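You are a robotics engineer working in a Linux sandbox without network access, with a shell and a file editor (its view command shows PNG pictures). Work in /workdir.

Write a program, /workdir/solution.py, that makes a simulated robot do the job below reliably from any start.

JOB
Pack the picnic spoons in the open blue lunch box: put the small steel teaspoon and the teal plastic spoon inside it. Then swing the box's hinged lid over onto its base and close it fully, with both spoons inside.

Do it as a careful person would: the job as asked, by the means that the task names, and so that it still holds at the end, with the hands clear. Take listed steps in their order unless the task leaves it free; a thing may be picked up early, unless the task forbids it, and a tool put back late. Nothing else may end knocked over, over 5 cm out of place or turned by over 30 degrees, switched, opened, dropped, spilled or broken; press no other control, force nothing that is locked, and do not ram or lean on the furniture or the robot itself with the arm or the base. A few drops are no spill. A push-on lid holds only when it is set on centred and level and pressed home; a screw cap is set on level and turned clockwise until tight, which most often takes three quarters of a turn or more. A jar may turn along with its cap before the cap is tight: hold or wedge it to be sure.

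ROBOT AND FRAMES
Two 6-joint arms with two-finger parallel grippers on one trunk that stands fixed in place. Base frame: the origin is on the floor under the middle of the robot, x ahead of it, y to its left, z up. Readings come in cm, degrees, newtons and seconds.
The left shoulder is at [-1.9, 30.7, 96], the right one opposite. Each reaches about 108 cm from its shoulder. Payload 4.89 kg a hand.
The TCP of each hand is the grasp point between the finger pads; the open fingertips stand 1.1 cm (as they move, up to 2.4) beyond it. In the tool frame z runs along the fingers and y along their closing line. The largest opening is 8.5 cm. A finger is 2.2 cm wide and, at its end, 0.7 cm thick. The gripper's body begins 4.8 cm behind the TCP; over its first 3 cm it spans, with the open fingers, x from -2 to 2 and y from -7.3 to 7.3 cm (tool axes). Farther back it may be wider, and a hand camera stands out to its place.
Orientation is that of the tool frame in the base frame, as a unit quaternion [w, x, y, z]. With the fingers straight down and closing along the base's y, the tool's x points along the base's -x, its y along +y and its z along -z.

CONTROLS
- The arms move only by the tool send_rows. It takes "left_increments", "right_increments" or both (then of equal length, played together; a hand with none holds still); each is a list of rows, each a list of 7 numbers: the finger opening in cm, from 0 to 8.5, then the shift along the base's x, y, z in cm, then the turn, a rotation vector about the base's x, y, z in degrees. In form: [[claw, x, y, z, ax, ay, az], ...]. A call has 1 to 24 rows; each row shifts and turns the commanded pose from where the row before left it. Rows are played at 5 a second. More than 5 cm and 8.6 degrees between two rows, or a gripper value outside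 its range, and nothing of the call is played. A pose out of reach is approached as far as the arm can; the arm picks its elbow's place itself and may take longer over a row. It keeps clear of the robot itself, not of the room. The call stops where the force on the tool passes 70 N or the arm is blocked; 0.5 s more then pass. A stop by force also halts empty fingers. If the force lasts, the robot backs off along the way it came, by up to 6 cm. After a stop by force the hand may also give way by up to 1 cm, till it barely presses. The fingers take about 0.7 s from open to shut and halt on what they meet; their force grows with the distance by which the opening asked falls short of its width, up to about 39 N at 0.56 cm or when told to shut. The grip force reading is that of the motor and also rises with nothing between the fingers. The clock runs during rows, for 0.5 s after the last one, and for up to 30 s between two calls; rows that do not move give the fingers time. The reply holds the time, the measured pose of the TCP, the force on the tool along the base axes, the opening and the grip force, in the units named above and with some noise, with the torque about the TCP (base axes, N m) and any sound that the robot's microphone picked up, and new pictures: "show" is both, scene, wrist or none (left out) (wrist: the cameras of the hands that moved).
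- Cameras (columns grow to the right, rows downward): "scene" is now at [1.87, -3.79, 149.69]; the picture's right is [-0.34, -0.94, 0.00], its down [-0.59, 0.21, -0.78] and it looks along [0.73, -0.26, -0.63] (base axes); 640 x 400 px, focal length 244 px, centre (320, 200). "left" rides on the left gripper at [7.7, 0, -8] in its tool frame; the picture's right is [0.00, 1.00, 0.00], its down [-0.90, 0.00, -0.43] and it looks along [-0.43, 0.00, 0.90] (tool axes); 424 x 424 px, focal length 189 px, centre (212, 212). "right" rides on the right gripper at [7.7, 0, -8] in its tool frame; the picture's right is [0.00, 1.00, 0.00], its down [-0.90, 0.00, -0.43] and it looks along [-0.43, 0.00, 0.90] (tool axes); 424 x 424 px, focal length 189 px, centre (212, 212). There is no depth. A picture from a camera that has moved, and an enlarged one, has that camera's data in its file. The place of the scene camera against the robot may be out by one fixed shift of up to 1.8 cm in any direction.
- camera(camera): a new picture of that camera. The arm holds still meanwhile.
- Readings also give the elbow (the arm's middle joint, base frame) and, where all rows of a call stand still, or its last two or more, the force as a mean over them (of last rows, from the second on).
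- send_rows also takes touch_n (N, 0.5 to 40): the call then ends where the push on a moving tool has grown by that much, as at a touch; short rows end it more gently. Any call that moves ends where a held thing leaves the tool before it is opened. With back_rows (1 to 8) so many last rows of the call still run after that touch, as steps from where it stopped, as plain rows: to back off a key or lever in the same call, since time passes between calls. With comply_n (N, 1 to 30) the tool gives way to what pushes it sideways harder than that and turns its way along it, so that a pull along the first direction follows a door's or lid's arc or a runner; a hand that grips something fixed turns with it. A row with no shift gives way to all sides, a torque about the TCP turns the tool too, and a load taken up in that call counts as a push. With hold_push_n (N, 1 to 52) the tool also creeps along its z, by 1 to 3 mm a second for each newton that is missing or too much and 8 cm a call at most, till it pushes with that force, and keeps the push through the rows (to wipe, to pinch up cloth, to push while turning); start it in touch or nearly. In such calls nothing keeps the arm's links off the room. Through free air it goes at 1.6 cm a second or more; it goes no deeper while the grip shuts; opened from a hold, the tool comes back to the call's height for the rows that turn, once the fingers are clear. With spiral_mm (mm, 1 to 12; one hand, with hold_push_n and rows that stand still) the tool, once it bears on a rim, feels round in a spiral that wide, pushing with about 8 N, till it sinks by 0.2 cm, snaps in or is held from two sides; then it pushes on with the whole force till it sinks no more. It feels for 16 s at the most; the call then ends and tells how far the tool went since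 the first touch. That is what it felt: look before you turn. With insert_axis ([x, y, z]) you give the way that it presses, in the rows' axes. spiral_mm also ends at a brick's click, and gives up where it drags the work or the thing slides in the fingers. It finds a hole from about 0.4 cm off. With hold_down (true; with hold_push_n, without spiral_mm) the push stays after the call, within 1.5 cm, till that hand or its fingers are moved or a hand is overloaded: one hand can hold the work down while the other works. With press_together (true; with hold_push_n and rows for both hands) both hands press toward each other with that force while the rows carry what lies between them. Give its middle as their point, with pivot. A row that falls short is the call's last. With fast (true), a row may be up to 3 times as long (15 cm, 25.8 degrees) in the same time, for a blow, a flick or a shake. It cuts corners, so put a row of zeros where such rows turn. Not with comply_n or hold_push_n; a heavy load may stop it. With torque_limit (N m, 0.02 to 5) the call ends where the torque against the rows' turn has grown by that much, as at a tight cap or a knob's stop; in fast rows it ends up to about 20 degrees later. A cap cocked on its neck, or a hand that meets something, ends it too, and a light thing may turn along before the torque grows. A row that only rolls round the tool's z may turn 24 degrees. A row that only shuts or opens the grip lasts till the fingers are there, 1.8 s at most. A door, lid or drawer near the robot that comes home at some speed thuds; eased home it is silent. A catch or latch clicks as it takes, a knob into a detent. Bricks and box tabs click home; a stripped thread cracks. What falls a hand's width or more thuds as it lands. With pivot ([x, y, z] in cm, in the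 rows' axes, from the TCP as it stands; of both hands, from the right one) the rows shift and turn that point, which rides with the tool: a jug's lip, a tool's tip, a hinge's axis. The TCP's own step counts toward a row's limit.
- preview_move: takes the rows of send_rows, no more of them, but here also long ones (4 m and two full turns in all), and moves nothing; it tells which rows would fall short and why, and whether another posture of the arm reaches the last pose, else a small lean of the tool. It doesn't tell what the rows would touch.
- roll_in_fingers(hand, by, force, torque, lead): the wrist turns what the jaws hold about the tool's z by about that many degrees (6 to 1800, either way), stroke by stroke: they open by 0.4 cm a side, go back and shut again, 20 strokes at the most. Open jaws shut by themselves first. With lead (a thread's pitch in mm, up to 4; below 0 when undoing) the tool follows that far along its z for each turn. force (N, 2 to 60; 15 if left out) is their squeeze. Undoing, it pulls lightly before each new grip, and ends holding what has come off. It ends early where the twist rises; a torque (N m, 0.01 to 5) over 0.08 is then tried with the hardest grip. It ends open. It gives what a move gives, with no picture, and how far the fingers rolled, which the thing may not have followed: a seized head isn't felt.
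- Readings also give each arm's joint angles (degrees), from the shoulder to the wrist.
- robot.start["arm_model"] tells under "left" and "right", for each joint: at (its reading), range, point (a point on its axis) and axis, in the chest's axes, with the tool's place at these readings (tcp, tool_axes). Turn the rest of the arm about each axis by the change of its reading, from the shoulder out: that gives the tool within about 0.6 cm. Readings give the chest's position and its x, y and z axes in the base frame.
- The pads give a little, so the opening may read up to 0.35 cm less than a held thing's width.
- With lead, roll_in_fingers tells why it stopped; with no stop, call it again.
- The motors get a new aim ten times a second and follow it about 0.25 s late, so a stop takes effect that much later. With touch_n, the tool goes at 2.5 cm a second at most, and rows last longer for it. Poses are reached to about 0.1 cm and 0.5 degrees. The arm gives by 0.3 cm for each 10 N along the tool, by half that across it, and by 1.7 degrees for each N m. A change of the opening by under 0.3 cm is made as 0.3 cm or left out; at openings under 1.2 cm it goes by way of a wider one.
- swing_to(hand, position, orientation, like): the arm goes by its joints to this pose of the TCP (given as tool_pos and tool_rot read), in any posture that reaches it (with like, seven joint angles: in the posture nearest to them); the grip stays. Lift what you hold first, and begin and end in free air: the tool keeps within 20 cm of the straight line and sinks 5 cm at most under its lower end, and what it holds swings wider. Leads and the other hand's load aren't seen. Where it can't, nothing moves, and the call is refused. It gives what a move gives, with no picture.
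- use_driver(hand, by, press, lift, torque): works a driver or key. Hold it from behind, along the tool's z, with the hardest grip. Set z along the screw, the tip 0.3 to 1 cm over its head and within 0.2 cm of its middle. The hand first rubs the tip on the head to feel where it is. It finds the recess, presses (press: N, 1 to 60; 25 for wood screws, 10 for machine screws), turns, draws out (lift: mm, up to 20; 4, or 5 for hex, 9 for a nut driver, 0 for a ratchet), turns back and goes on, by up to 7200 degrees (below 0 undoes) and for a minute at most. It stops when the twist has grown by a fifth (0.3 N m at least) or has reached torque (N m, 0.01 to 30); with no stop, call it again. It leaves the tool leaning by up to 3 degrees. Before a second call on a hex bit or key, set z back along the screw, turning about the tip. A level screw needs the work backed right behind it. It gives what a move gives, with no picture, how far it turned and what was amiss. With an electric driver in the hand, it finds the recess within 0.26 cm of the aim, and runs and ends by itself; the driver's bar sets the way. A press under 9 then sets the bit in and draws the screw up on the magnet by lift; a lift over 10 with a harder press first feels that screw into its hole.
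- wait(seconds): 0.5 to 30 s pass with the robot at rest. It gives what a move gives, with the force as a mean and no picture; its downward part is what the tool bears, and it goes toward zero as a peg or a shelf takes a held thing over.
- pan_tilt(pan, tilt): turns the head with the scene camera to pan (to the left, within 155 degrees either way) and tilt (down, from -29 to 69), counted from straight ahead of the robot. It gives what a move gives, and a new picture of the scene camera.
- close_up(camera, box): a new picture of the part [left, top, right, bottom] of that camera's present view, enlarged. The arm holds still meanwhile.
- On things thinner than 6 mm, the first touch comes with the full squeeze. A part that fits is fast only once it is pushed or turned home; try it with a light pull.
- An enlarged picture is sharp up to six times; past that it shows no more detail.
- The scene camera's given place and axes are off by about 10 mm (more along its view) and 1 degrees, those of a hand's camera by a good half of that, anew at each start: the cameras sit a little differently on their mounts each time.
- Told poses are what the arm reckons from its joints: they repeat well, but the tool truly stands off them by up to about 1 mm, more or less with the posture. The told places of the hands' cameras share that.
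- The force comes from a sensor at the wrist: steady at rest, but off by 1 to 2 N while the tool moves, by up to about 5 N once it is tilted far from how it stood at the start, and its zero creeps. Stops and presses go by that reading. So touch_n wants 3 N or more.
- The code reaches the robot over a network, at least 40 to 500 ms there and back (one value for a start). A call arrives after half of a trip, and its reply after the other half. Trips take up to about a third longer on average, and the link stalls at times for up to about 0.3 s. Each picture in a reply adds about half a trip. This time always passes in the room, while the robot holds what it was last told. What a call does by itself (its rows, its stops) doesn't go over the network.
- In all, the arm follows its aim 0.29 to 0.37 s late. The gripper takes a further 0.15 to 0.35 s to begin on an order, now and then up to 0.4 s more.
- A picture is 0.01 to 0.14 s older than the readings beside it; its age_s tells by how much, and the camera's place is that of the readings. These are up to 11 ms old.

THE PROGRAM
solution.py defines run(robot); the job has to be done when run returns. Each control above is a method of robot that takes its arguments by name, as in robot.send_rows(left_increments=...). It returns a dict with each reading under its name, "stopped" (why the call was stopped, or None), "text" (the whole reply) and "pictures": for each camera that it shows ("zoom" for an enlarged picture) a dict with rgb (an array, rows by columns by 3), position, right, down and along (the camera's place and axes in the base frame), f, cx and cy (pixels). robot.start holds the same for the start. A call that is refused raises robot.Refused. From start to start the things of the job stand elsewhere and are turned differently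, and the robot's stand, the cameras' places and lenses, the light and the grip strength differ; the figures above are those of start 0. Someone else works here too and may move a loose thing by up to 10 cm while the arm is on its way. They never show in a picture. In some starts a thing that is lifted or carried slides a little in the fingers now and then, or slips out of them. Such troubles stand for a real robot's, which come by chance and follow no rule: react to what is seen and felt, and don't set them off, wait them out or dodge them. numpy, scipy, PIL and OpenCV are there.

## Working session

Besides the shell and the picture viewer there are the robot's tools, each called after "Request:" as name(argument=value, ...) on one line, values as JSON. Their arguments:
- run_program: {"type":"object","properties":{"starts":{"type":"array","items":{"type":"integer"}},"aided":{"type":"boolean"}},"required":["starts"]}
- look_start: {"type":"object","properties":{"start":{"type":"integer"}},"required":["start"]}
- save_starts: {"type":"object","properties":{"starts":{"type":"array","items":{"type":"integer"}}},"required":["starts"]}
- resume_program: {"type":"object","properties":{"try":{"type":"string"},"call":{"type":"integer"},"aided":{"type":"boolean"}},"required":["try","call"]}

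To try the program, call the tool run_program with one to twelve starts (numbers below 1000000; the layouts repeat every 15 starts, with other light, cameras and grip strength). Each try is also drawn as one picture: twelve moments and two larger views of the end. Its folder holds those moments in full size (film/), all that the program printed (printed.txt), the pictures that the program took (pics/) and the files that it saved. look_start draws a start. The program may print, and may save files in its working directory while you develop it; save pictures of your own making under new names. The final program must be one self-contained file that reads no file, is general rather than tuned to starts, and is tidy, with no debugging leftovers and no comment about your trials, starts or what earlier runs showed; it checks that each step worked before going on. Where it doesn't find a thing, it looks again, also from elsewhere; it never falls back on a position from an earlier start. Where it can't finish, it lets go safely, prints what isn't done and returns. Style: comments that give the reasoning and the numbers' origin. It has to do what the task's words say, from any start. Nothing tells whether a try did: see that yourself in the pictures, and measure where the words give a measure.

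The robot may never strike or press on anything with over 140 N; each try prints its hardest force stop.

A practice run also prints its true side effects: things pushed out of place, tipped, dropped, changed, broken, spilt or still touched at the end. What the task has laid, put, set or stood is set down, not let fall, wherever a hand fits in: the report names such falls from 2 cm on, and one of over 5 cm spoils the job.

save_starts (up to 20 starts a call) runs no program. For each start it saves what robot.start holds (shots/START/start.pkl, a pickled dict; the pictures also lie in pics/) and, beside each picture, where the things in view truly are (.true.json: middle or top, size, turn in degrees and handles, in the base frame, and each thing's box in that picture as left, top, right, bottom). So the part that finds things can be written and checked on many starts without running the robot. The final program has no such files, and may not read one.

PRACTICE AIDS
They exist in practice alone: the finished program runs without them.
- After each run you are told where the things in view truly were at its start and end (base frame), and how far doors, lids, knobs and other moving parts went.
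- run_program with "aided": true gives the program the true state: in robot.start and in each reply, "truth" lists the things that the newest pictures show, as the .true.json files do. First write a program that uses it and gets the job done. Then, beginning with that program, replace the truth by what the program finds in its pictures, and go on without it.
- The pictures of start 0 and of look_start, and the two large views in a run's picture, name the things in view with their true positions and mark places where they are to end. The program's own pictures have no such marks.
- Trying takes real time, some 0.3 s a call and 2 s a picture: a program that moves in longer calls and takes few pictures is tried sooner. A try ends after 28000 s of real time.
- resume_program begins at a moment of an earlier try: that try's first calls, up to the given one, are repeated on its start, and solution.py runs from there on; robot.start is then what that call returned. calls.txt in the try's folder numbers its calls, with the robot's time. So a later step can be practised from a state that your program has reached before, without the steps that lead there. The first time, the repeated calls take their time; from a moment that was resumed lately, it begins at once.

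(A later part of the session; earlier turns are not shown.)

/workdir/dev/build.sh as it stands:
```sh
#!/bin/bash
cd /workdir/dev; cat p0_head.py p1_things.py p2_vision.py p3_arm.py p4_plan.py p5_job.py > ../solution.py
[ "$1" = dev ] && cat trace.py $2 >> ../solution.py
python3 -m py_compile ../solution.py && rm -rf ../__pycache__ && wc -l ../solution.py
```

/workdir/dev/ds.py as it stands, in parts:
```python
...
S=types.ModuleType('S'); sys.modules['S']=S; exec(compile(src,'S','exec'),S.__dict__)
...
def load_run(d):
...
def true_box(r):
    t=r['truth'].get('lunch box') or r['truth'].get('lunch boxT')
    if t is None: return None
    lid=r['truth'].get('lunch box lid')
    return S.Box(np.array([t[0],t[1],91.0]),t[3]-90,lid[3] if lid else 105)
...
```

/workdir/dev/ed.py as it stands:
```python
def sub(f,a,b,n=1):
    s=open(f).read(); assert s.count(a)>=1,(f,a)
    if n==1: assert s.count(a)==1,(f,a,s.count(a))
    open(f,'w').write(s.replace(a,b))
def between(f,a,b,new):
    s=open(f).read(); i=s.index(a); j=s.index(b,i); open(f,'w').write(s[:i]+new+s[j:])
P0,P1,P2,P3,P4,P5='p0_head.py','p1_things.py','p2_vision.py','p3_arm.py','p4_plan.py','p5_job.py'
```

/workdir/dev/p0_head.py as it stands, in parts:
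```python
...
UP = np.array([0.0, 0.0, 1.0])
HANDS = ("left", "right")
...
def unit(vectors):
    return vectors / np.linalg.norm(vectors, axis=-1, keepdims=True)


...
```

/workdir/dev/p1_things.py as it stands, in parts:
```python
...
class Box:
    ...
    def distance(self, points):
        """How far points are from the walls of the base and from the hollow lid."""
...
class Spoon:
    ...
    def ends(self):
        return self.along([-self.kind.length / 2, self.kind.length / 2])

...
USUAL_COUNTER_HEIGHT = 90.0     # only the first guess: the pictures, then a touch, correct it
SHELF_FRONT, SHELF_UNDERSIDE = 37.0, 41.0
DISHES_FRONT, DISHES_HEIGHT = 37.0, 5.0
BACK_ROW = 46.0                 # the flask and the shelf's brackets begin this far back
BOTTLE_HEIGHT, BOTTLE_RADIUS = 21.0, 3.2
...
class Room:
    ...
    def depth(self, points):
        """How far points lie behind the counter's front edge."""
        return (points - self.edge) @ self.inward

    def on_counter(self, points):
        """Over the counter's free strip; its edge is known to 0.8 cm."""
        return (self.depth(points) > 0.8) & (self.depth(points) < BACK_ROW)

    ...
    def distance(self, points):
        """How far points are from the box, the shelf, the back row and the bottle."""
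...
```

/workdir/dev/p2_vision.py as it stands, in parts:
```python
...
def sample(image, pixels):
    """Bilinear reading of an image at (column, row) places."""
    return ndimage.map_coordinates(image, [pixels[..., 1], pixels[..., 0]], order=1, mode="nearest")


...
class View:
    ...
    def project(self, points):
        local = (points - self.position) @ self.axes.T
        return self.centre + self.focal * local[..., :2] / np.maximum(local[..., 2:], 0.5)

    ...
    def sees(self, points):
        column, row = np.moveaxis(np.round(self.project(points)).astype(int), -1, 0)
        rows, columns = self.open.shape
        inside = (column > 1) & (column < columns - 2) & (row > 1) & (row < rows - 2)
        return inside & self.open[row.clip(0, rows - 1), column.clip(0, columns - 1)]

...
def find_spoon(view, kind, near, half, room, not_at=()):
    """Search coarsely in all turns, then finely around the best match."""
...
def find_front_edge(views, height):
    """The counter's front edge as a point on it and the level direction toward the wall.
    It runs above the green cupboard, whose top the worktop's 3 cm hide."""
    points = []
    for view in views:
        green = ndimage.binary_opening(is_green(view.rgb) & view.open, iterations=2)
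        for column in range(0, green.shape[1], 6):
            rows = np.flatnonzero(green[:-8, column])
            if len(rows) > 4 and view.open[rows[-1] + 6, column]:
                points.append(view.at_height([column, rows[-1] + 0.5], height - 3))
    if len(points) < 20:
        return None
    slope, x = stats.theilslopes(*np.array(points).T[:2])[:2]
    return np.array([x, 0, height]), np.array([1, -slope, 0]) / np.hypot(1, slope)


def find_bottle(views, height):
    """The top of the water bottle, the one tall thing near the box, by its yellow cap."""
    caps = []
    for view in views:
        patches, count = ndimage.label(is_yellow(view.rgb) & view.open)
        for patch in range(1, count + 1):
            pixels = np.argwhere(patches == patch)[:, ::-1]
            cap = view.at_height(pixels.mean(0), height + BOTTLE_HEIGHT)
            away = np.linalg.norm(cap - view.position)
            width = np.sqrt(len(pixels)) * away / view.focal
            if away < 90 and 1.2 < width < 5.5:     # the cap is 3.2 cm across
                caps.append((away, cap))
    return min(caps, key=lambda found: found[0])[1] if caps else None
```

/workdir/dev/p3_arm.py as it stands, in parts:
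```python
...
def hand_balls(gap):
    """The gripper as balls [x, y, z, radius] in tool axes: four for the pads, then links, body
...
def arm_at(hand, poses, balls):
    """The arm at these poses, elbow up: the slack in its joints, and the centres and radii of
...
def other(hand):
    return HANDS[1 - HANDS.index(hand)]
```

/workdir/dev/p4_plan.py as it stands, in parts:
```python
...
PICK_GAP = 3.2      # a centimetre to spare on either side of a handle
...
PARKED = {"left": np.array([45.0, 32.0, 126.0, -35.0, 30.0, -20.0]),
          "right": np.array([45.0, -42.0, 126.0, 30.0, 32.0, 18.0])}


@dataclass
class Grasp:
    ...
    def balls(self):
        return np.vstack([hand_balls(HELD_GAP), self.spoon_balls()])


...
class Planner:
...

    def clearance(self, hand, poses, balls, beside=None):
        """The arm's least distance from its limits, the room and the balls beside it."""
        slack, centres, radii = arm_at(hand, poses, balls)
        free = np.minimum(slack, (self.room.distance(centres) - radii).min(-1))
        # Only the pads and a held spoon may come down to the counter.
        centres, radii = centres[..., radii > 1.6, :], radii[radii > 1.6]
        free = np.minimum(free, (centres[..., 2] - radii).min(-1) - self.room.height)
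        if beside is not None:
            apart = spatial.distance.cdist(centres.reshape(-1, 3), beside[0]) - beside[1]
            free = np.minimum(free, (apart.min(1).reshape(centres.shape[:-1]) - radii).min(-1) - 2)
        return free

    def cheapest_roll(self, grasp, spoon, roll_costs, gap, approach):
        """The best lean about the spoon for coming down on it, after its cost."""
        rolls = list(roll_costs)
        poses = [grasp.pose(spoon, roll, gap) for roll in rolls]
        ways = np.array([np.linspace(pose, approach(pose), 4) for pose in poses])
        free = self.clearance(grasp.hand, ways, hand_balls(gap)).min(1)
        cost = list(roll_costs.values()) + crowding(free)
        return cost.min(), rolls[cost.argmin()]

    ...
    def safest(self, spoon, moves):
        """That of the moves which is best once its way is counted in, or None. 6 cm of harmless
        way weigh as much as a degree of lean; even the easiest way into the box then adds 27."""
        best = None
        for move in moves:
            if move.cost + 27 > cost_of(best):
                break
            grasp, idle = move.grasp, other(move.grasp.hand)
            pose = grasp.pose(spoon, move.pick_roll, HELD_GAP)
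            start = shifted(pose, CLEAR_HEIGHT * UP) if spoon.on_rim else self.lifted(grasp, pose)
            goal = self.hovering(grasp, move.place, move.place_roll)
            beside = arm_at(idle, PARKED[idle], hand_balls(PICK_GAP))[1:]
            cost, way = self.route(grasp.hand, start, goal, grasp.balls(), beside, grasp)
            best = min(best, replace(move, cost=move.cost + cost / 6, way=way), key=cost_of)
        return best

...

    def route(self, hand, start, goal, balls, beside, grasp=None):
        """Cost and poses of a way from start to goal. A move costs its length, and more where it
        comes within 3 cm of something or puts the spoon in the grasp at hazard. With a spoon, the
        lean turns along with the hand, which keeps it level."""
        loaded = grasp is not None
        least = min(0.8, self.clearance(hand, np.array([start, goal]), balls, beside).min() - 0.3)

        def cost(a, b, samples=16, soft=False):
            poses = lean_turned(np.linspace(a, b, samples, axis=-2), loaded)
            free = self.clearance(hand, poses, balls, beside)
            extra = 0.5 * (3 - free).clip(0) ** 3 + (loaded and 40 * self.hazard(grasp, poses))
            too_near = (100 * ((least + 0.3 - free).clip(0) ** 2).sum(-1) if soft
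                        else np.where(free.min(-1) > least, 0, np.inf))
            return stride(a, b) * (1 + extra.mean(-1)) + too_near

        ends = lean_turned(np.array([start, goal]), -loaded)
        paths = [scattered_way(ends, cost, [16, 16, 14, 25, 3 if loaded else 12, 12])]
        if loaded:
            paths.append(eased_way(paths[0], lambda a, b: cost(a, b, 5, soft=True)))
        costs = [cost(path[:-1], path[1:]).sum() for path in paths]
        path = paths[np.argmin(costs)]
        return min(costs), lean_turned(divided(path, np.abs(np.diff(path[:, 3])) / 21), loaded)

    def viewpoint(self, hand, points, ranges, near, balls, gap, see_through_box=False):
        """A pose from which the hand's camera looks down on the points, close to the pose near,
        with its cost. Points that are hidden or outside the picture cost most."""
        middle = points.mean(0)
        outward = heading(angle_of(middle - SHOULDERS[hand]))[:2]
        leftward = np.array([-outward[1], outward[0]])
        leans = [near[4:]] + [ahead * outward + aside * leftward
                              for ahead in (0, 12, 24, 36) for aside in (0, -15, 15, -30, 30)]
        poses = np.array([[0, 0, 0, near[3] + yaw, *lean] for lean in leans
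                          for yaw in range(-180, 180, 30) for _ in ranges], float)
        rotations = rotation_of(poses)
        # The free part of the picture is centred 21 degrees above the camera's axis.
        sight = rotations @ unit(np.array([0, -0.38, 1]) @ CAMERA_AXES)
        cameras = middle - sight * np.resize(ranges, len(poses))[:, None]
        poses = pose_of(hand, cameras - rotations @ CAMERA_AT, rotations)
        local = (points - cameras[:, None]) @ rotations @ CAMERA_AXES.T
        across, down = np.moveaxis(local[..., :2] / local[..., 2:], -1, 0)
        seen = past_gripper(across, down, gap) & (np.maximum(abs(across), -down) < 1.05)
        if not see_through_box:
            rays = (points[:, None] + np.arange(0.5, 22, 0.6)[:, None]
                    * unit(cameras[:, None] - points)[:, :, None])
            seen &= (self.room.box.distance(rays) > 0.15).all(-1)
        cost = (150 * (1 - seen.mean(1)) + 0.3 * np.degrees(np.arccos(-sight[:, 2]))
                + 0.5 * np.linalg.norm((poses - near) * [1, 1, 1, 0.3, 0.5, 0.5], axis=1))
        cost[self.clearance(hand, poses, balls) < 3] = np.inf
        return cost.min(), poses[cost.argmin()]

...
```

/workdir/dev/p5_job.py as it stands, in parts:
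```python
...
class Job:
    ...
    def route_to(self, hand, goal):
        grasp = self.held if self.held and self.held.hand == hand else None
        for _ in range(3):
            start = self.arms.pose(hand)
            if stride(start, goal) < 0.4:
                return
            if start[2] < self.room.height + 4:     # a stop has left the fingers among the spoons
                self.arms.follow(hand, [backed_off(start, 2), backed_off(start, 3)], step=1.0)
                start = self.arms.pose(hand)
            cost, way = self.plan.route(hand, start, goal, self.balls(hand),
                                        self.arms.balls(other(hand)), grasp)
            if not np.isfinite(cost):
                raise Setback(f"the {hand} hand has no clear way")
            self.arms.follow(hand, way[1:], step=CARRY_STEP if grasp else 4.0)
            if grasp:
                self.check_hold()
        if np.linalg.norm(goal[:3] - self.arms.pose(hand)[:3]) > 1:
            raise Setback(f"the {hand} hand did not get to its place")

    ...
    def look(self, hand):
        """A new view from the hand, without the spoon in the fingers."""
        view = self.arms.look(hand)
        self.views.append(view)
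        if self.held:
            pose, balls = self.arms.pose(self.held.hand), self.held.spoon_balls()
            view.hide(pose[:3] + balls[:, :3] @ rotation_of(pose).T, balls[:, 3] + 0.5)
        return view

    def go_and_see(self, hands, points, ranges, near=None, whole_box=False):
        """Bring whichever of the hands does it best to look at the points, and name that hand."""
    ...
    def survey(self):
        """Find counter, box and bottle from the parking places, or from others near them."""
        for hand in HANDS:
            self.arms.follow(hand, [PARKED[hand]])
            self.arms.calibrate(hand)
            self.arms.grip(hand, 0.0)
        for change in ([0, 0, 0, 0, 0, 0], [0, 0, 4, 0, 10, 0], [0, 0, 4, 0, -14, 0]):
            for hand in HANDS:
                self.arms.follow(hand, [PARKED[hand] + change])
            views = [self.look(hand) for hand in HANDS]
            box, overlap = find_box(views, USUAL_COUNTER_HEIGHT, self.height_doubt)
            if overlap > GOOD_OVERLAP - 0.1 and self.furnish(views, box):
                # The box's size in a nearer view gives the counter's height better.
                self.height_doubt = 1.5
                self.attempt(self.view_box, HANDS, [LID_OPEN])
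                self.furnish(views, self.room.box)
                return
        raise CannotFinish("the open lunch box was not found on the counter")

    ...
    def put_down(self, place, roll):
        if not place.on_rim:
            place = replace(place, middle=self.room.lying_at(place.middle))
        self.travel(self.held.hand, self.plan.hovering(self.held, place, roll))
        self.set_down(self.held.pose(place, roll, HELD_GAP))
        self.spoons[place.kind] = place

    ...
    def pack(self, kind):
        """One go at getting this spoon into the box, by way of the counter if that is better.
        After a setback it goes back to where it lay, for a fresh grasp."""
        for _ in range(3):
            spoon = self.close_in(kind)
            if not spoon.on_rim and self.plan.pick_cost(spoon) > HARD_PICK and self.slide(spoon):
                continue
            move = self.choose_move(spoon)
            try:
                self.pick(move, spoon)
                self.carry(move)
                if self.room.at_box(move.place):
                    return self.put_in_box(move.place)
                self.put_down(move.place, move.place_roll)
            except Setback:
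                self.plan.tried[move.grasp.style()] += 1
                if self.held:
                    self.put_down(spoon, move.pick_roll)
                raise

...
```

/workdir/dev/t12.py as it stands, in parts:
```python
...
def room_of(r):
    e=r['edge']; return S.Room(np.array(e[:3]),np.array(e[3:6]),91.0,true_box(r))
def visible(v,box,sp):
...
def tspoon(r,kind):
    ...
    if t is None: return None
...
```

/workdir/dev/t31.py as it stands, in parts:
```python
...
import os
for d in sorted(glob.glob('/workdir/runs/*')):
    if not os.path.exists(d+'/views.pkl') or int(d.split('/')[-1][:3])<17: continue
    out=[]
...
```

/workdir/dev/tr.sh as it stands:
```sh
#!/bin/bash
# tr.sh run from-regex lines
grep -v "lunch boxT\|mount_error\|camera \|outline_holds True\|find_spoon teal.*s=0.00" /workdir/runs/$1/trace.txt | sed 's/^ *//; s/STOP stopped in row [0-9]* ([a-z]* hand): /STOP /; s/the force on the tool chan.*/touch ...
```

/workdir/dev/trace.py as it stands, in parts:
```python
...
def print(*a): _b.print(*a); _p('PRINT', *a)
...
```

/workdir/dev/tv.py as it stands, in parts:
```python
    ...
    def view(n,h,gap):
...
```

```bash
cd /workdir/dev; cat > e.py <<'E'
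from ed import *
sub(P2,"whose top the worktop's 3 cm hide","whose top the worktop's 4 cm hide")
sub(P2,"rows[-1] + 0.5], height - 3))","rows[-1] + 0.5], height - 4))")
sub(P2,'''def find_bottle(views, height):''','''def refit_edge(view, room):
    """Put the counter's edge right, which may be 1.5 cm out when found from afar. From above the
    counter it shows as a straight step in brightness. That must stand out from the grain along
    more than half of its length, and be longer than a spoon."""
    if room.depth(view.position) < -1:      # from in front, the worktop's face adds more lines
        return
    left = np.cross(UP, room.inward)
    foot = view.position - room.depth(view.position) * room.inward
    feet = np.append(foot[:2], room.height) + np.outer(np.arange(-25, 26) / 10, room.inward)
    ways = unit(left + np.outer(np.linspace(-0.04, 0.04, 17), room.inward))
    lines = feet[:, None, None] + np.arange(-30, 31)[:, None] * ways[:, None]
    light = np.log(view.rgb.mean(2) + 10)
    before, behind = (sample(light, view.project(lines + side * room.inward))
                      for side in (-0.15, 0.15))
    seen = view.sees(lines)
    lengths = (np.tanh(10 * np.abs(behind - before)) * seen).sum(-1)
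    best = np.unravel_index(lengths.argmax(), lengths.shape)
    if lengths[best] - np.median(lengths) > max(seen[best].sum() / 2, 16):
        room.edge, room.inward = feet[best[0]], np.cross(ways[best[1]], UP)


def find_bottle(views, height):''')
sub(P1,"SHELF_FRONT, SHELF_UNDERSIDE = 37.0, 41.0","SHELF_FRONT, SHELF_UNDERSIDE = 36.5, 41.0")
sub(P1,"DISHES_FRONT, DISHES_HEIGHT = 37.0, 5.0","DISHES_FRONT, DISHES_HEIGHT = 36.5, 5.0")
sub(P1,"BACK_ROW = 46.0 ","BACK_ROW = 45.5 ")
sub(P5,'''balls[:, 3] + 0.5)
        return view''','''balls[:, 3] + 0.5)
        if self.room:
            refit_edge(view, self.room)
        return view''')
sub(P5,'''        After a setback it goes back to where it lay, for a fresh grasp."""''',
'''        After a setback it goes back to where it lay, but off the edge, for a fresh grasp."""''')
sub(P5,'''                    self.put_down(spoon, move.pick_roll)
''','''                    inward = max(4 - self.room.depth(spoon.middle), 0) * self.room.inward
                    self.put_down(replace(spoon, middle=spoon.middle + inward), move.pick_roll)
''')
# the parked hand counts everywhere
sub(P4,'''          "right": np.array([45.0, -42.0, 126.0, 30.0, 32.0, 18.0])}
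''','''          "right": np.array([45.0, -42.0, 126.0, 30.0, 32.0, 18.0])}
PARKED_BALLS = {hand: arm_at(hand, PARKED[hand], hand_balls(PICK_GAP))[1:] for hand in HANDS}
''')
between(P4,"    def clearance(self","    def cheapest_roll",'''    def clearance(self, hand, poses, balls):
        """The arm's least distance from its limits, the room and the parked arm."""
        slack, centres, radii = arm_at(hand, poses, balls)
        free = np.minimum(slack, (self.room.distance(centres) - radii).min(-1))
        # Only the pads and a held spoon may come down to the counter.
        centres, radii = centres[..., radii > 1.6, :], radii[radii > 1.6]
        free = np.minimum(free, (centres[..., 2] - radii).min(-1) - self.room.height)
        # The robot itself holds an arm back that comes within about 2 cm of the other.
        parked, sizes = PARKED_BALLS[other(hand)]
        apart = spatial.distance.cdist(centres.reshape(-1, 3), parked) - sizes
        return np.minimum(free, (apart.min(1).reshape(centres.shape[:-1]) - radii).min(-1) - 2)

''')
sub(P4,'''            grasp, idle = move.grasp, other(move.grasp.hand)
''','''            grasp = move.grasp
''')
sub(P4,'''            beside = arm_at(idle, PARKED[idle], hand_balls(PICK_GAP))[1:]
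''','')
sub(P4,"grasp.balls(), beside, grasp)","grasp.balls(), grasp)")
sub(P4,"def route(self, hand, start, goal, balls, beside, grasp=None):","def route(self, hand, start, goal, balls, grasp=None):")
sub(P4,"balls, beside).min() - 0.3)","balls).min() - 0.3)")
sub(P4,"self.clearance(hand, poses, balls, beside)","self.clearance(hand, poses, balls)")
sub(P5,'''self.plan.route(hand, start, goal, self.balls(hand),
                                        self.arms.balls(other(hand)), grasp)''','''self.plan.route(hand, start, goal, self.balls(hand), grasp)''')
E
python e.py; grep -n "beside" p?_*.py; cat > t33.py <<'E'
# edge refit in sequence + detector scores near the edge
from t12 import *
S.cv2.setNumThreads(1)
def one(d):
    room=None; out=[]; hist=[]
    for r in load_run(d):
        if r['edge'] is None or true_box(r) is None: continue
        old=room_of(r); v=view(r)
        if room is None or r['step'] in('','view_box') and len(hist)<2:
            room=room_of(r); room.edge=room.edge+0.5*room.inward
        room.box=old.box
        S.refit_edge(v,room); hist.append([old.depth(np.array([56,y,91.]))-room.depth(np.array([56,y,91.])) for y in(-20,30)])
        sp=tspoon(r,S.STEEL)
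        if sp is None or r['held'] or old.box.lid<90: continue
        dist=np.linalg.norm(sp.middle-v.position)
        if dist<50 and old.depth(sp.ends()).min()<4 and visible(v,room.box,sp)>0.8 and abs(sp.middle[2]-91.7)<.4:
            sc=[S.find_spoon(v,S.STEEL,sp.middle,3,old).score]
            for m in (0.8,0.6,0.4):
                r2=S.replace(room,edge=room.edge+(m-0.8)*room.inward)
                sc.append(S.find_spoon(v,S.STEEL,sp.middle,3,r2).score)
            out.append((r['run'],r['n'],round(dist),round(room.depth(sp.ends()).min(),1),*np.round(sc,2).tolist()))
    h=np.array(hist)[2:]
    return d.split('/')[-1],np.ptp(h,axis=0).max(),out
ds=[d for d in sorted(glob.glob('/workdir/runs/*')) if os.path.exists(d+'/views.pkl') and int(d.split('/')[-1][:3])>=13]
with Pool(2) as p: R=p.map(one,ds)
print(sorted([(round(x[1],1),x[0]) for x in R])[::-1][:8], np.median([x[1] for x in R]))
for x in R:
    for o in x[2][:9]: print(*o[:4],*['%.2f'%s for s in o[4:]])
E
time python t33.py
```

```text
p2_vision.py:306:        # Its flanks, about 2 mm wide, mirror the box and are added. Colour beside it on the
p2_vision.py:370:    # What also shows beside that strip is the wall's shadow, and tells nothing.
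[(np.float64(2.1), '017_start11'), (np.float64(2.0), '020_start42'), (np.float64(1.9), '017_start3'), (np.float64(1.7), '020_start40'), (np.float64(1.5), '028_start118'), (np.float64(1.4), '021_start40'), (np.float64(1.4), '019_start24'), (np.float64(1.3), '013_start28')] 0.6656510645336671
013_start28 15 39 0.6 0.86 0.85 0.88 0.91
013_start28 18 21 0.6 0.95 0.84 0.88 0.93
013_start31 34 26 1.0 0.98 0.99 0.99 0.99
013_start31 52 26 1.0 0.98 0.99 0.99 0.99
013_start32 15 44 -0.0 0.87 0.85 0.87 0.88
013_start32 18 22 0.1 0.91 0.89 0.91 0.91
014_start1 28 36 2.1 0.69 0.70 0.69 0.69
014_start2 15 42 0.2 0.85 0.83 0.84 0.85
014_start2 18 21 -0.0 0.93 0.89 0.91 0.91
014_start6 15 42 -0.6 0.92 0.92 0.93 0.94
014_start6 19 22 -0.2 0.85 0.87 0.87 0.86
017_start1 65 26 1.3 0.99 0.99 0.99 0.99
017_start1 67 25 1.3 0.90 0.90 0.90 0.90
017_start1 84 26 1.3 1.00 1.00 1.00 1.00
017_start2 15 42 0.2 0.88 0.86 0.87 0.87
017_start2 18 22 0.0 0.93 0.91 0.91 0.91
017_start6 15 42 -0.6 0.91 0.91 0.92 0.93
017_start6 19 22 -0.1 0.86 0.87 0.87 0.86
017_start8 110 25 2.9 0.96 0.96 0.96 0.96
017_start8 112 31 2.9 0.97 0.97 0.97 0.97
017_start8 114 21 2.9 0.96 0.96 0.96 0.96
017_start8 131 25 3.0 0.95 0.95 0.95 0.95
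018_start13 14 45 1.3 0.77 0.73 0.76 0.76
018_start13 17 21 1.3 0.92 0.88 0.90 0.92
018_start14 58 33 3.3 0.95 0.95 0.95 0.95
018_start14 60 22 3.3 0.96 0.97 0.97 0.96
018_start2 15 42 0.2 0.89 0.86 0.88 0.89
018_start2 18 22 -0.0 0.92 0.89 0.90 0.90
018_start7 79 28 -1.0 0.85 0.81 0.84 0.87
018_start7 84 29 -1.0 0.82 0.77 0.81 0.83
020_start42 51 24 0.7 0.94 0.94 0.94 0.94
020_start42 61 43 0.9 0.61 0.60 0.62 0.62
020_start42 63 32 0.5 0.93 0.93 0.94 0.94
020_start42 65 22 0.6 0.92 0.91 0.92 0.93
020_start43 14 45 0.9 0.59 0.58 0.59 0.60
020_start43 16 22 0.9 0.87 0.85 0.86 0.88
020_start64 131 29 2.6 0.80 0.80 0.80 0.80
020_start64 133 22 2.6 0.84 0.83 0.83 0.83
022_start42 84 32 3.1 0.94 0.94 0.94 0.94
022_start42 86 21 3.8 0.92 0.92 0.92 0.92
022_start46 33 27 0.3 0.99 0.96 0.97 0.98
022_start46 51 27 0.3 0.99 0.96 0.98 0.99
022_start47 15 43 -0.3 0.65 0.60 0.62 0.63
022_start47 18 23 0.1 0.93 0.92 0.93 0.94
022_start49 73 37 3.0 0.93 0.93 0.93 0.93
022_start49 75 28 3.1 0.73 0.73 0.73 0.73
022_start49 90 21 3.2 0.86 0.86 0.86 0.86
022_start49 102 32 3.2 0.80 0.80 0.80 0.80
022_start49 105 27 3.3 0.76 0.76 0.76 0.75
022_start51 15 42 -0.4 0.82 0.80 0.81 0.82
022_start51 19 23 -0.4 0.90 0.89 0.90 0.91
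023_start1 61 26 1.7 0.99 0.99 0.99 0.99
023_start1 65 35 1.7 1.00 1.00 1.00 1.00
023_start1 70 31 1.7 0.98 0.98 0.98 0.98
023_start1 86 26 1.7 1.00 1.00 1.00 1.00
023_start6 15 42 -0.7 0.92 0.91 0.92 0.94
023_start6 19 21 -0.2 0.86 0.86 0.87 0.86
023_start8 30 45 3.8 0.34 0.34 0.34 0.34
023_start8 32 20 3.8 0.92 0.92 0.92 0.92
023_start8 34 21 3.8 0.96 0.96 0.96 0.96
023_start8 53 21 3.8 0.84 0.84 0.84 0.84
024_start13 14 46 1.1 0.78 0.71 0.72 0.76
024_start13 16 21 1.1 0.93 0.89 0.90 0.93
024_start2 15 42 0.1 0.87 0.84 0.86 0.86
024_start2 18 22 -0.1 0.93 0.89 0.91 0.92
028_start118 14 47 1.4 0.54 0.75 0.78 0.80
028_start118 16 22 1.4 0.65 0.92 0.96 0.96
028_start118 18 42 1.3 0.60 0.78 0.81 0.84
028_start118 20 39 1.3 0.69 0.64 0.63 0.63
028_start118 27 50 1.9 0.83 0.80 0.83 0.86
028_start118 44 41 0.9 0.42 0.85 0.85 0.75
028_start118 50 50 1.9 0.81 0.79 0.83 0.86
028_start118 83 40 1.0 0.41 0.82 0.84 0.83
028_start118 90 21 1.0 0.51 0.82 0.84 0.87
real	3m42.487s
user	5m38.603s
sys	0m4.819s
```

```bash
cd /workdir/dev; cat > t34.py <<'E'
from t12 import *
S.cv2.setNumThreads(1)
def one(d):
    room=None; hist=[]; txt=[]
    for r in load_run(d):
        if r['edge'] is None or true_box(r) is None: continue
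        old=room_of(r); v=view(r)
        if room is None or r['step'] in('','view_box') and len(hist)<2:
            room=room_of(r); room.edge=room.edge+0.5*room.inward
        e0=room.edge
        S.refit_edge(v,room); hist.append([-room.depth(np.array([56,y,91.])) for y in(-20,30)])
        if room.edge is not e0: txt.append('%d%s(%.0f,%.0f):%.1f,%.1f'%(r['n'],r['hand'][0],room.depth(v.position),v.position[1],*hist[-1]))
    h=np.array(hist)[2:]
    return round(float(np.abs(h-np.median(h,0)).max()),1),d.split('/')[-1],' '.join(txt[:14])
ds=[d for d in sorted(glob.glob('/workdir/runs/*')) if os.path.exists(d+'/views.pkl') and int(d.split('/')[-1][:3])>=13]
with Pool(2) as p: R=sorted(p.map(one,ds))[::-1]
print([x[0] for x in R])
for x in R[:4]: print(*x)
E
python t34.py
```

```text
[1.9, 1.6, 1.2, 1.1, 1.0, 1.0, 1.0, 0.9, 0.9, 0.9, 0.9, 0.9, 0.9, 0.9, 0.9, 0.8, 0.8, 0.8, 0.8, 0.7, 0.7, 0.7, 0.6, 0.6, 0.6, 0.6, 0.6, 0.6, 0.5, 0.5, 0.5, 0.5, 0.5, 0.5, 0.4, 0.4, 0.4, 0.4, 0.4, 0.4, 0.4, 0.4, 0.4, 0.4, 0.4, 0.4, 0.3, 0.3, 0.3, 0.3, 0.3, 0.3, 0.2, 0.2, 0.0, 0.0, 0.0, 0.0, 0.0, 0.0, 0.0, 0.0]
1.9 017_start3 19r(9,10):11.7,6.6 51r(6,9):11.8,6.9 75r(12,-30):12.3,8.4 132r(12,-29):12.3,8.4 154r(12,-30):12.3,8.4 173r(12,-30):12.2,8.0 175r(11,-33):12.1,7.7
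1.6 017_start11 33r(7,-2):5.6,2.0 42r(11,-24):5.3,2.0 44r(5,17):5.5,2.2 75r(10,-21):5.5,2.7 77r(6,2):5.5,2.4 79r(11,5):5.3,2.2 90r(15,-22):5.2,2.1 103r(11,-30):5.2,2.1 109r(12,-25):5.3,1.7 111r(10,2):5.5,2.1 113r(3,1):5.4,2.0 119l(10,13):5.2,2.3 123r(7,-6):5.4,2.0 132r(11,-24):5.4,2.0
1.2 019_start24 14l(2,1):5.4,-0.2 17l(12,14):5.3,-0.3 33l(26,18):6.1,-0.0 53l(12,14):5.4,-0.3 55l(17,16):5.5,-0.2 79r(1,9):4.9,0.2 84r(7,-9):5.2,0.9 87r(14,-6):5.3,1.1
1.1 020_start42 39r(6,15):17.9,12.6 48r(17,-16):18.1,13.1 51r(-0,-1):18.3,11.8 61r(10,-22):17.8,12.0 63r(-1,12):18.2,12.4 65r(2,8):18.1,12.1 87r(3,10):18.2,12.6 92l(2,41):17.7,12.4 95r(-1,-41):17.7,12.2 100l(10,13):18.0,12.7 103r(10,-34):17.6,11.8 105r(2,-13):17.8,12.2 113r(8,5):17.8,12.5 118l(2,41):17.7,12.4
```

```bash
cd /workdir/dev; cat > e.py <<'E'
from ed import *
sub(P1,'''its edge is known to 0.8 cm."""
        return (self.depth(points) > 0.8)''','''its edge is known to 0.6 cm."""
        return (self.depth(points) > 0.6)''')
E
python e.py; ./build.sh dev
```

```text
1861 ../solution.py
```

Request:
run_program(starts=[118,122,124,125,129,130,131,132], aided=true)

```text
start 118: the program ran to its end; ended at 274 s after 96 calls; force stops 0; side effects: lunch box was pushed out of place; picture: runs/032_start118/film.png
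truly, at the start (base frame, cm): teaspoon middle [58.9, 14.6, 91.7], turned -93.0 degrees; lunch box top [79.1, -9.6, 91.4], turned -137.0 degrees; teal plastic spoon middle [65.7, 30.6, 91.7], turned -80.0 degrees; lunch box lid middle [86.7, -17.8, 102.0], turned to 105.0 degrees (shut 0.0, open 105.0); lid middle [82.4, -32.3, 112.0], turned 179.0 degrees; water bottle middle [82.4, -32.3, 101.6], turned 179.0 degrees
truly, at the end (base frame, cm): teaspoon middle [90.4, -16.7, 92.1], turned -109.0 degrees; lunch box top [89.3, -16.4, 91.4], turned -107.0 degrees; teal plastic spoon middle [87.2, -15.9, 92.1], turned 73.0 degrees; lunch box lid middle [100.0, -19.7, 102.0], turned to 105.0 degrees (shut 0.0, open 105.0); lid middle [82.4, -32.3, 112.0], turned 179.0 degrees
truly, parts that move: lunch box lid turns from 0 (shut) to 105 (open) degrees: 105 at the start, 105 to 105 on the way, 105 at the end; left dish cupboard cupboard door turns from 0 (shut) to 94 (open) degrees: 0 at the start, 0 to 0 on the way, 0 at the end; top dish cupboard drawer slides from 0 (shut) to 475 (open) mm: 0 at the start, 0 to 0 on the way, 0 at the end; second dish cupboard drawer slides from 0 (shut) to 475 (open) mm: 0 at the start, 0 to 0 on the way, 0 at the end
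Trying again: the teal spoon slipped out of the fingers.
Stopped: no hand can get behind the lid.
Not done: the lid is not shut.

start 122: the program ran to its end; ended at 314 s after 111 calls; force stops 0; side effects: none; picture: runs/032_start122/film.png
truly, at the start (base frame, cm): teaspoon middle [58.4, 6.5, 91.7], turned -42.0 degrees; lunch box top [80.9, -24.5, 91.4], turned -23.0 degrees; teal plastic spoon middle [64.2, 28.6, 91.7], turned -168.0 degrees; lunch box lid middle [85.3, -14.2, 102.0], turned to 105.0 degrees (shut 0.0, open 105.0)
truly, at the end (base frame, cm): lunch box lid middle [80.8, -24.7, 97.7], turned to -0.0 degrees (shut 0.0, open 105.0); lid middle [81.0, -41.4, 112.0], turned -178.0 degrees; water bottle middle [81.0, -41.4, 101.6], turned -178.0 degrees
truly, parts that move: lunch box lid turns from 0 (shut) to 105 (open) degrees: 105 at the start, -0 to 105 on the way, -0 at the end; top dish cupboard drawer slides from 0 (shut) to 475 (open) mm: 0 at the start, 0 to 0 on the way, 0 at the end; left dish cupboard cupboard door turns from 0 (shut) to 94 (open) degrees: 0 at the start, 0 to 0 on the way, 0 at the end; second dish cupboard drawer slides from 0 (shut) to 475 (open) mm: 0 at the start, 0 to 0 on the way, 0 at the end
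Trying again: the teal spoon slipped out of the fingers.
Done: both spoons are in the lunch box and its lid is latched.

start 124: the program ran to its end; ended at 393 s after 126 calls; force stops 0; side effects: none; picture: runs/032_start124/film.png
truly, at the start (base frame, cm): teaspoon middle [91.9, 4.1, 91.7], turned -105.0 degrees; lunch box top [92.3, -13.2, 91.4], turned -11.0 degrees; teal plastic spoon middle [87.1, 21.3, 91.6], turned -6.0 degrees; lunch box lid middle [94.4, -2.3, 102.0], turned to 105.0 degrees (shut 0.0, open 105.0)
truly, at the end (base frame, cm): lunch box lid middle [92.2, -13.5, 97.7], turned to -0.0 degrees (shut 0.0, open 105.0)
truly, parts that move: lunch box lid turns from 0 (shut) to 105 (open) degrees: 105 at the start, -0 to 105 on the way, -0 at the end; top dish cupboard drawer slides from 0 (shut) to 475 (open) mm: 0 at the start, 0 to 0 on the way, 0 at the end; second dish cupboard drawer slides from 0 (shut) to 475 (open) mm: 0 at the start, 0 to 0 on the way, 0 at the end; left dish cupboard cupboard door turns from 0 (shut) to 94 (open) degrees: 0 at the start, 0 to 0 on the way, 0 at the end
Trying again: the fingers missed the teal spoon.
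Done: both spoons are in the lunch box and its lid is latched.

start 125: the program ran to its end; ended at 246 s after 95 calls; force stops 0; side effects: none; picture: runs/032_start125/film.png
truly, at the start (base frame, cm): teaspoon middle [78.4, 6.6, 91.7], turned -37.0 degrees; lunch box top [89.5, -17.3, 91.4], turned -35.0 degrees; teal plastic spoon middle [69.0, 22.3, 91.7], turned 165.0 degrees; lunch box lid middle [96.0, -8.2, 102.0], turned to 105.0 degrees (shut 0.0, open 105.0); dish cloth middle [73.7, 47.5, 91.1], its own corners [[56.9, 62.0, 91.1], [59.2, 31.8, 91.2], [89.6, 33.5, 91.1], [87.3, 63.7, 91.3]], 100% lying open
truly, at the end (base frame, cm): lunch box lid middle [89.4, -17.5, 97.7], turned to -0.0 degrees (shut 0.0, open 105.0)
truly, parts that move: lunch box lid turns from 0 (shut) to 105 (open) degrees: 105 at the start, -0 to 105 on the way, -0 at the end; top dish cupboard drawer slides from 0 (shut) to 475 (open) mm: 0 at the start, 0 to 0 on the way, 0 at the end; second dish cupboard drawer slides from 0 (shut) to 475 (open) mm: 0 at the start, 0 to 0 on the way, 0 at the end
Trying again: the fingers missed the teal spoon.
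Done: both spoons are in the lunch box and its lid is latched.

start 129: the program ran to its end; ended at 195 s after 74 calls; force stops 0; side effects: none; picture: runs/032_start129/film.png
truly, at the start (base frame, cm): teaspoon middle [68.1, 11.3, 91.7], turned 45.0 degrees; lunch box top [75.8, -8.1, 91.4], turned 43.0 degrees; teal plastic spoon middle [81.6, 19.5, 91.7], turned -67.0 degrees; lunch box lid middle [68.2, 0.1, 102.0], turned to 105.0 degrees (shut 0.0, open 105.0)
truly, at the end (base frame, cm): lunch box top [75.8, -8.1, 91.4], turned 43.0 degrees; lunch box lid middle [76.0, -8.3, 97.7], turned to -0.0 degrees (shut 0.0, open 105.0)
truly, parts that move: lunch box lid turns from 0 (shut) to 105 (open) degrees: 105 at the start, -0 to 105 on the way, -0 at the end; left dish cupboard cupboard door turns from 0 (shut) to 94 (open) degrees: 0 at the start, 0 to 0 on the way, 0 at the end; top dish cupboard drawer slides from 0 (shut) to 475 (open) mm: 0 at the start, 0 to 0 on the way, 0 at the end; second dish cupboard drawer slides from 0 (shut) to 475 (open) mm: 0 at the start, 0 to 0 on the way, 0 at the end
Done: both spoons are in the lunch box and its lid is latched.

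start 130: the program ran to its end; ended at 242 s after 81 calls; force stops 0; side effects: none; picture: runs/032_start130/film.png
truly, at the start (base frame, cm): teaspoon middle [73.3, 1.9, 91.7], turned 93.0 degrees; lunch box top [72.9, -17.8, 91.4], turned -26.0 degrees; teal plastic spoon middle [69.7, 19.6, 91.7], turned -3.0 degrees; lunch box lid middle [77.9, -7.8, 102.0], turned to 105.0 degrees (shut 0.0, open 105.0); dish cloth middle [74.5, 39.7, 91.1], its own corners [[59.1, 55.7, 91.1], [58.6, 25.4, 91.2], [89.0, 24.4, 91.1], [89.5, 54.6, 91.3]], 100% lying open
truly, at the end (base frame, cm): lunch box lid middle [72.8, -17.9, 97.7], turned to -0.0 degrees (shut 0.0, open 105.0); lid middle [82.2, -52.3, 112.0], turned 180.0 degrees
truly, parts that move: lunch box lid turns from 0 (shut) to 105 (open) degrees: 105 at the start, -0 to 105 on the way, -0 at the end; top dish cupboard drawer slides from 0 (shut) to 475 (open) mm: 0 at the start, 0 to 0 on the way, 0 at the end; second dish cupboard drawer slides from 0 (shut) to 475 (open) mm: 0 at the start, 0 to 0 on the way, 0 at the end; left dish cupboard cupboard door turns from 0 (shut) to 94 (open) degrees: 0 at the start, 0 to 0 on the way, 0 at the end
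Done: both spoons are in the lunch box and its lid is latched.

start 131: the program ran to its end; ended at 451 s after 165 calls; force stops 0; side effects: none; picture: runs/032_start131/film.png
truly, at the start (base frame, cm): teaspoon middle [78.2, 20.5, 91.7], turned -177.0 degrees; lunch box top [73.7, -22.2, 91.4], turned -98.0 degrees; teal plastic spoon middle [64.3, 29.6, 91.7], turned -76.0 degrees; lunch box lid middle [84.8, -23.8, 102.0], turned to 105.0 degrees (shut 0.0, open 105.0); lid middle [88.2, -35.7, 112.0], turned -177.0 degrees; lunch box middle [73.7, -22.2, 93.1], turned -98.0 degrees
truly, at the end (base frame, cm): teal plastic spoon middle [71.2, -22.8, 92.1], turned 83.0 degrees; lunch box lid middle [73.5, -22.2, 97.7], turned to -0.0 degrees (shut 0.0, open 105.0)
truly, parts that move: lunch box lid turns from 0 (shut) to 105 (open) degrees: 105 at the start, 0 to 105 on the way, -0 at the end; top dish cupboard drawer slides from 0 (shut) to 475 (open) mm: 0 at the start, 0 to 0 on the way, 0 at the end; second dish cupboard drawer slides from 0 (shut) to 475 (open) mm: 0 at the start, 0 to 0 on the way, 0 at the end; left dish cupboard cupboard door turns from 0 (shut) to 94 (open) degrees: 0 at the start, 0 to 0 on the way, 0 at the end
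Trying again: the fingers missed the steel teaspoon.
Trying again: the teal spoon was not found.
Trying again: the steel teaspoon slipped out of the fingers.
Trying again: the teal spoon slipped out of the fingers.
Done: both spoons are in the lunch box and its lid is latched.

start 132: the program ran to its end; ended at 322 s after 99 calls; force stops 0; side effects: none; picture: runs/032_start132/film.png
truly, at the start (base frame, cm): teaspoon middle [87.8, 23.4, 91.7], turned -58.0 degrees; lunch box top [89.4, -17.7, 91.4], turned -31.0 degrees; teal plastic spoon middle [81.0, 3.5, 91.7], turned -169.0 degrees; lunch box lid middle [95.1, -8.1, 102.0], turned to 105.0 degrees (shut 0.0, open 105.0)
truly, at the end (base frame, cm): lunch box lid middle [89.3, -18.0, 97.7], turned to -0.0 degrees (shut 0.0, open 105.0)
truly, parts that move: lunch box lid turns from 0 (shut) to 105 (open) degrees: 105 at the start, -0 to 105 on the way, -0 at the end; top dish cupboard drawer slides from 0 (shut) to 475 (open) mm: 0 at the start, 0 to 0 on the way, 0 at the end; second dish cupboard drawer slides from 0 (shut) to 475 (open) mm: 0 at the start, 0 to 0 on the way, 0 at the end; left dish cupboard cupboard door turns from 0 (shut) to 94 (open) degrees: 0 at the start, 0 to 0 on the way, 0 at the end
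Done: both spoons are in the lunch box and its lid is latched.
```

```bash
cd /workdir/dev; ./tr.sh 032_start118 "^pack" 200 | grep -v "TRUE teal" > /tmp/a.txt; n=$(grep -n "TRUE lunch box " /tmp/a.txt | head -1 | cut -d: -f1); grep -n "TRUE lunch box \[" /tmp/a.txt | head; sed -n "1,48p" /tmp/a.txt
```

```text
30:TRUE lunch box [79.1, -9.6, 93.2] -137.0 0
79:TRUE lunch box [82.8, -12.9, 93.2] -127.0 0
81:TRUE lunch box [82.8, -12.9, 93.1] -127.0 0
87:TRUE lunch box [84.9, -14.9, 93.1] -119.0 0
95:TRUE lunch box [89.3, -16.4, 93.1] -107.0 0
126:TRUE lunch box [89.3, -16.4, 93.2] -107.0 0
129:TRUE lunch box [89.3, -16.4, 93.1] -107.0 0
pack t 15.9
search t 15.9
#13 t18.8 r n8 [65.4, -10.89, 122.42] Fz 1.1 gap 0.0  
find_spoon stee[59.  14.6 91.8] -92 s=0.70
find_spoon teal[65.7 31.2 91.8] -79 s=0.94
#15 t26.0 r n10 [44.94, -41.93, 126.0] Fz -0.3 gap 0.0  
#16 t31.6 l n24 [59.2, 20.46, 105.82] Fz 0.4 gap 0.0  
find_spoon stee[59.2 14.5 91.8] -90 s=0.88
find_spoon teal[67.  23.2 91.8] 98 s=0.26
choose_move -> move 46 right at-1.5 f180 p0 r0,-12 stee[ 80.1 -10.8  92.2] -136 s=0.00  0 h=91.12
pick t 31.6
#18 t49.5 r n1 [44.96, -41.93, 126.03] Fz -0.2 gap 3.19  
#19 t55.0 l n24 [45.01, 32.02, 125.94] Fz 0.5 gap 0.0  
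#20 t59.5 r n18 [59.11, 15.95, 103.55] Fz -0.7 gap 3.19  
#21 t61.2 r n5 [59.27, 16.03, 95.47] Fz -0.3 gap 3.19  
#22 t63.9 r n15 [59.26, 16.04, 93.38] Fz 0.8 gap 3.19 STOP touch
#23 t64.8 r n1 [59.26, 16.04, 93.48] Fz 0.1 gap 3.19  
#24 t66.5 r n1 [59.26, 16.04, 93.48] Fz 0.0 gap 0.77  
TRUE teaspoon [59.2, 14.6, 91.7] -93.0 8
carry t 66.5
#25 t68.5 r n6 [64.15, 15.96, 95.89] Fz -0.2 gap 0.77  
TRUE teaspoon [64.1, 14.4, 94.1] -92.0 8
#26 t73.2 r n20 [80.95, -9.54, 98.61] Fz -0.9 gap 0.77  
TRUE teaspoon [80.1, -10.8, 96.9] -138.0 3
put_in_box t 73.2
TRUE teaspoon [80.1, -10.8, 96.8] -138.0 3
set_down t 73.2
#29 t78.1 r n19 [81.01, -9.56, 93.95] Fz 1.3 gap 0.77 STOP touch
TRUE teaspoon [80.1, -10.8, 92.2] -138.0 3
TRUE lunch box [79.1, -9.6, 93.2] -137.0 0
#30 t79.1 r n1 [81.0, -9.55, 94.28] Fz -0.7 gap 0.77  
TRUE teaspoon [80.1, -10.8, 92.5] -138.0 3
#31 t80.5 r n1 [81.0, -9.55, 94.28] Fz -0.6 gap 2.2  
TRUE teaspoon [80.2, -10.8, 92.1] -138.0 0
#32 t82.8 r n8 [80.96, -9.55, 101.58] Fz -0.7 gap 2.2  
#33 t84.9 r n6 [77.77, -1.38, 109.22] Fz -0.4 gap 2.2  
find_box box[78.9 -9.6 91.1] 133.4 lid 105 0.99
find_spoon stee[ 79.8 -10.9  92.1] -136 s=1.00
take_stock -> None  1 h=90.99
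pack t 84.9
#35 t91.1 r n10 [63.61, 29.68, 106.73] Fz 1.5 gap 2.2  
find_spoon teal[65.6 30.7 91.7] -79 s=0.96
bare_counter t 91.1
choose_move -> move 47 left at-1.5 f180 p0 r0,0 teal[67.1 -0.  91.7] -120 s=1.00  1 h=90.99
pick t 91.1
#37 t115.2 l n1 [45.0, 31.97, 125.94] Fz 0.3 gap 3.19  
#38 t120.0 r n20 [44.97, -41.88, 125.85] Fz -0.2 gap 2.2  
#39 t125.6 l n24 [62.54, 32.19, 106.57] Fz 0.0 gap 3.19  
```

```bash
cd /workdir/dev; ./tr.sh 032_start118 "^#43 " 75 | grep -v "lunch box lid\|TRUE teaspoon"
```

```text
#43 t132.2 l n1 [65.34, 32.12, 93.49] Fz 0.1 gap 3.19  
#44 t133.6 l n1 [65.34, 32.12, 93.49] Fz 0.3 gap 0.84  
TRUE teal [65.6, 30.6, 91.7] -79.0 4
carry t 133.6
#45 t134.9 l n3 [65.33, 32.18, 95.98] Fz -0.4 gap 0.84  
TRUE teal [65.6, 30.7, 94.2] -79.0 4
#46 t138.9 l n16 [67.92, 1.26, 95.82] Fz 0.0 gap 0.84  
TRUE teal [67.1, 0.0, 94.0] -120.0 3
put_down t 138.9
set_down t 138.9
#47 t141.7 l n11 [67.94, 1.28, 93.48] Fz 0.0 gap 0.84 STOP touch
TRUE teal [67.1, 0.0, 91.7] -120.0 3
#48 t142.7 l n1 [67.96, 1.27, 93.81] Fz -0.6 gap 0.84  
TRUE teal [67.1, 0.0, 92.0] -120.0 3
#49 t144.0 l n1 [67.96, 1.27, 93.81] Fz -0.3 gap 2.16  
TRUE teal [67.2, 0.0, 91.7] -120.0 0
#50 t146.4 l n8 [67.95, 1.27, 101.06] Fz -0.6 gap 2.16  
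#51 t151.6 l n20 [44.92, 32.0, 126.05] Fz -0.5 gap 2.16  
#52 t155.7 r n16 [70.13, 5.05, 105.54] Fz 0.1 gap 2.2  
find_spoon teal[67.  -0.  91.7] -120 s=0.98
choose_move -> move 39 right at-1.5 f180 p0 r0,8 teal[77.5 -8.1 92.1] -137 s=0.00  1 h=90.99
pick t 155.7
#54 t160.4 r n1 [70.11, 5.02, 105.64] Fz 0.6 gap 3.19  
#55 t161.6 r n2 [67.78, 1.26, 103.35] Fz 0.5 gap 3.19  
#56 t163.1 r n4 [67.75, 1.37, 95.42] Fz 0.1 gap 3.19  
#57 t165.6 r n10 [67.78, 1.37, 93.38] Fz 0.9 gap 3.19 STOP touch
#58 t166.6 r n1 [67.76, 1.34, 93.47] Fz 0.3 gap 3.19  
#59 t168.2 r n1 [67.76, 1.34, 93.47] Fz 0.2 gap 0.84  
TRUE teal [67.1, 0.0, 91.7] -119.0 4
carry t 168.2
#60 t169.6 r n3 [67.82, 1.25, 95.97] Fz -0.2 gap 0.84  
TRUE teal [67.1, 0.2, 93.1] -121.0 16
#61 t172.5 r n11 [78.78, -7.32, 98.52] Fz 1.2 gap 0.79  
TRUE teal [77.9, -7.4, 95.3] -143.0 27
TRUE lunch box [82.8, -12.9, 93.2] -127.0 0
put_in_box t 172.5
TRUE teal [77.9, -7.5, 95.3] -143.0 27
TRUE lunch box [82.8, -12.9, 93.1] -127.0 0
outline_holds False
view_box t 172.5
#63 t178.1 r n18 [75.98, -10.68, 124.66] Fz -0.5 gap 0.77  
TRUE teal [76.7, -11.0, 121.6] -72.0 29
TRUE lunch box [84.9, -14.9, 93.1] -119.0 0
find_box box[ 96.9 -17.8  91. ] 61.6 lid 105 0.77
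#65 t182.1 r n8 [66.52, -15.36, 133.91] Fz -0.2 gap 0.77  
TRUE teal [67.8, -15.4, 131.0] -67.0 36
TRUE teal [67.7, -15.4, 131.0] -67.0 36
find_box box[ 84.6 -15.2  91. ] 152.0 lid 105 0.97
#67 t189.7 r n24 [72.64, -7.96, 97.35] Fz -0.3 gap 0.77  
TRUE teal [72.9, -8.4, 94.4] -111.0 22
#68 t191.8 r n7 [83.38, -12.93, 99.02] Fz 8.7 gap 0.79  
TRUE teal [83.4, -13.5, 96.3] -117.0 22
TRUE lunch box [89.3, -16.4, 93.1] -107.0 0
#69 t194.4 r n8 [83.41, -12.86, 98.05] Fz 0.2 gap 0.0 STOP the held thing left the tool; the commanded  
TRUE teal [74.6, -13.0, 91.7] 62.0 9
PRINT Trying again: the teal spoon slipped out of the fingers.
#70 t196.1 r n4 [83.5, -11.54, 110.55] Fz -0.1 gap 0.0  
TRUE teal [74.6, -13.0, 91.7] 63.0 4
find_box box[ 89.1 -16.3  91. ] 163.7 lid 106 0.98
#72 t197.7 r n2 [88.09, -12.56, 110.59] Fz 0.2 gap 0.0  
find_box box[ 89.2 -16.4  91.1] 163.7 lid 106 0.98
find_spoon stee[ 90.3 -16.8  92.1] -108 s=1.00
find_spoon teal[77.7 -6.2 91.7] -117 s=0.36
take_stock -> None  1 h=90.99
pack t 197.7
#74 t202.8 r n8 [83.18, -21.31, 114.98] Fz 1.1 gap 0.0  
find_spoon teal[ 74.  -13.1  91.7] 65 s=0.90
#76 t208.0 r n9 [76.36, -7.74, 105.55] Fz 0.5 gap 0.0  
```

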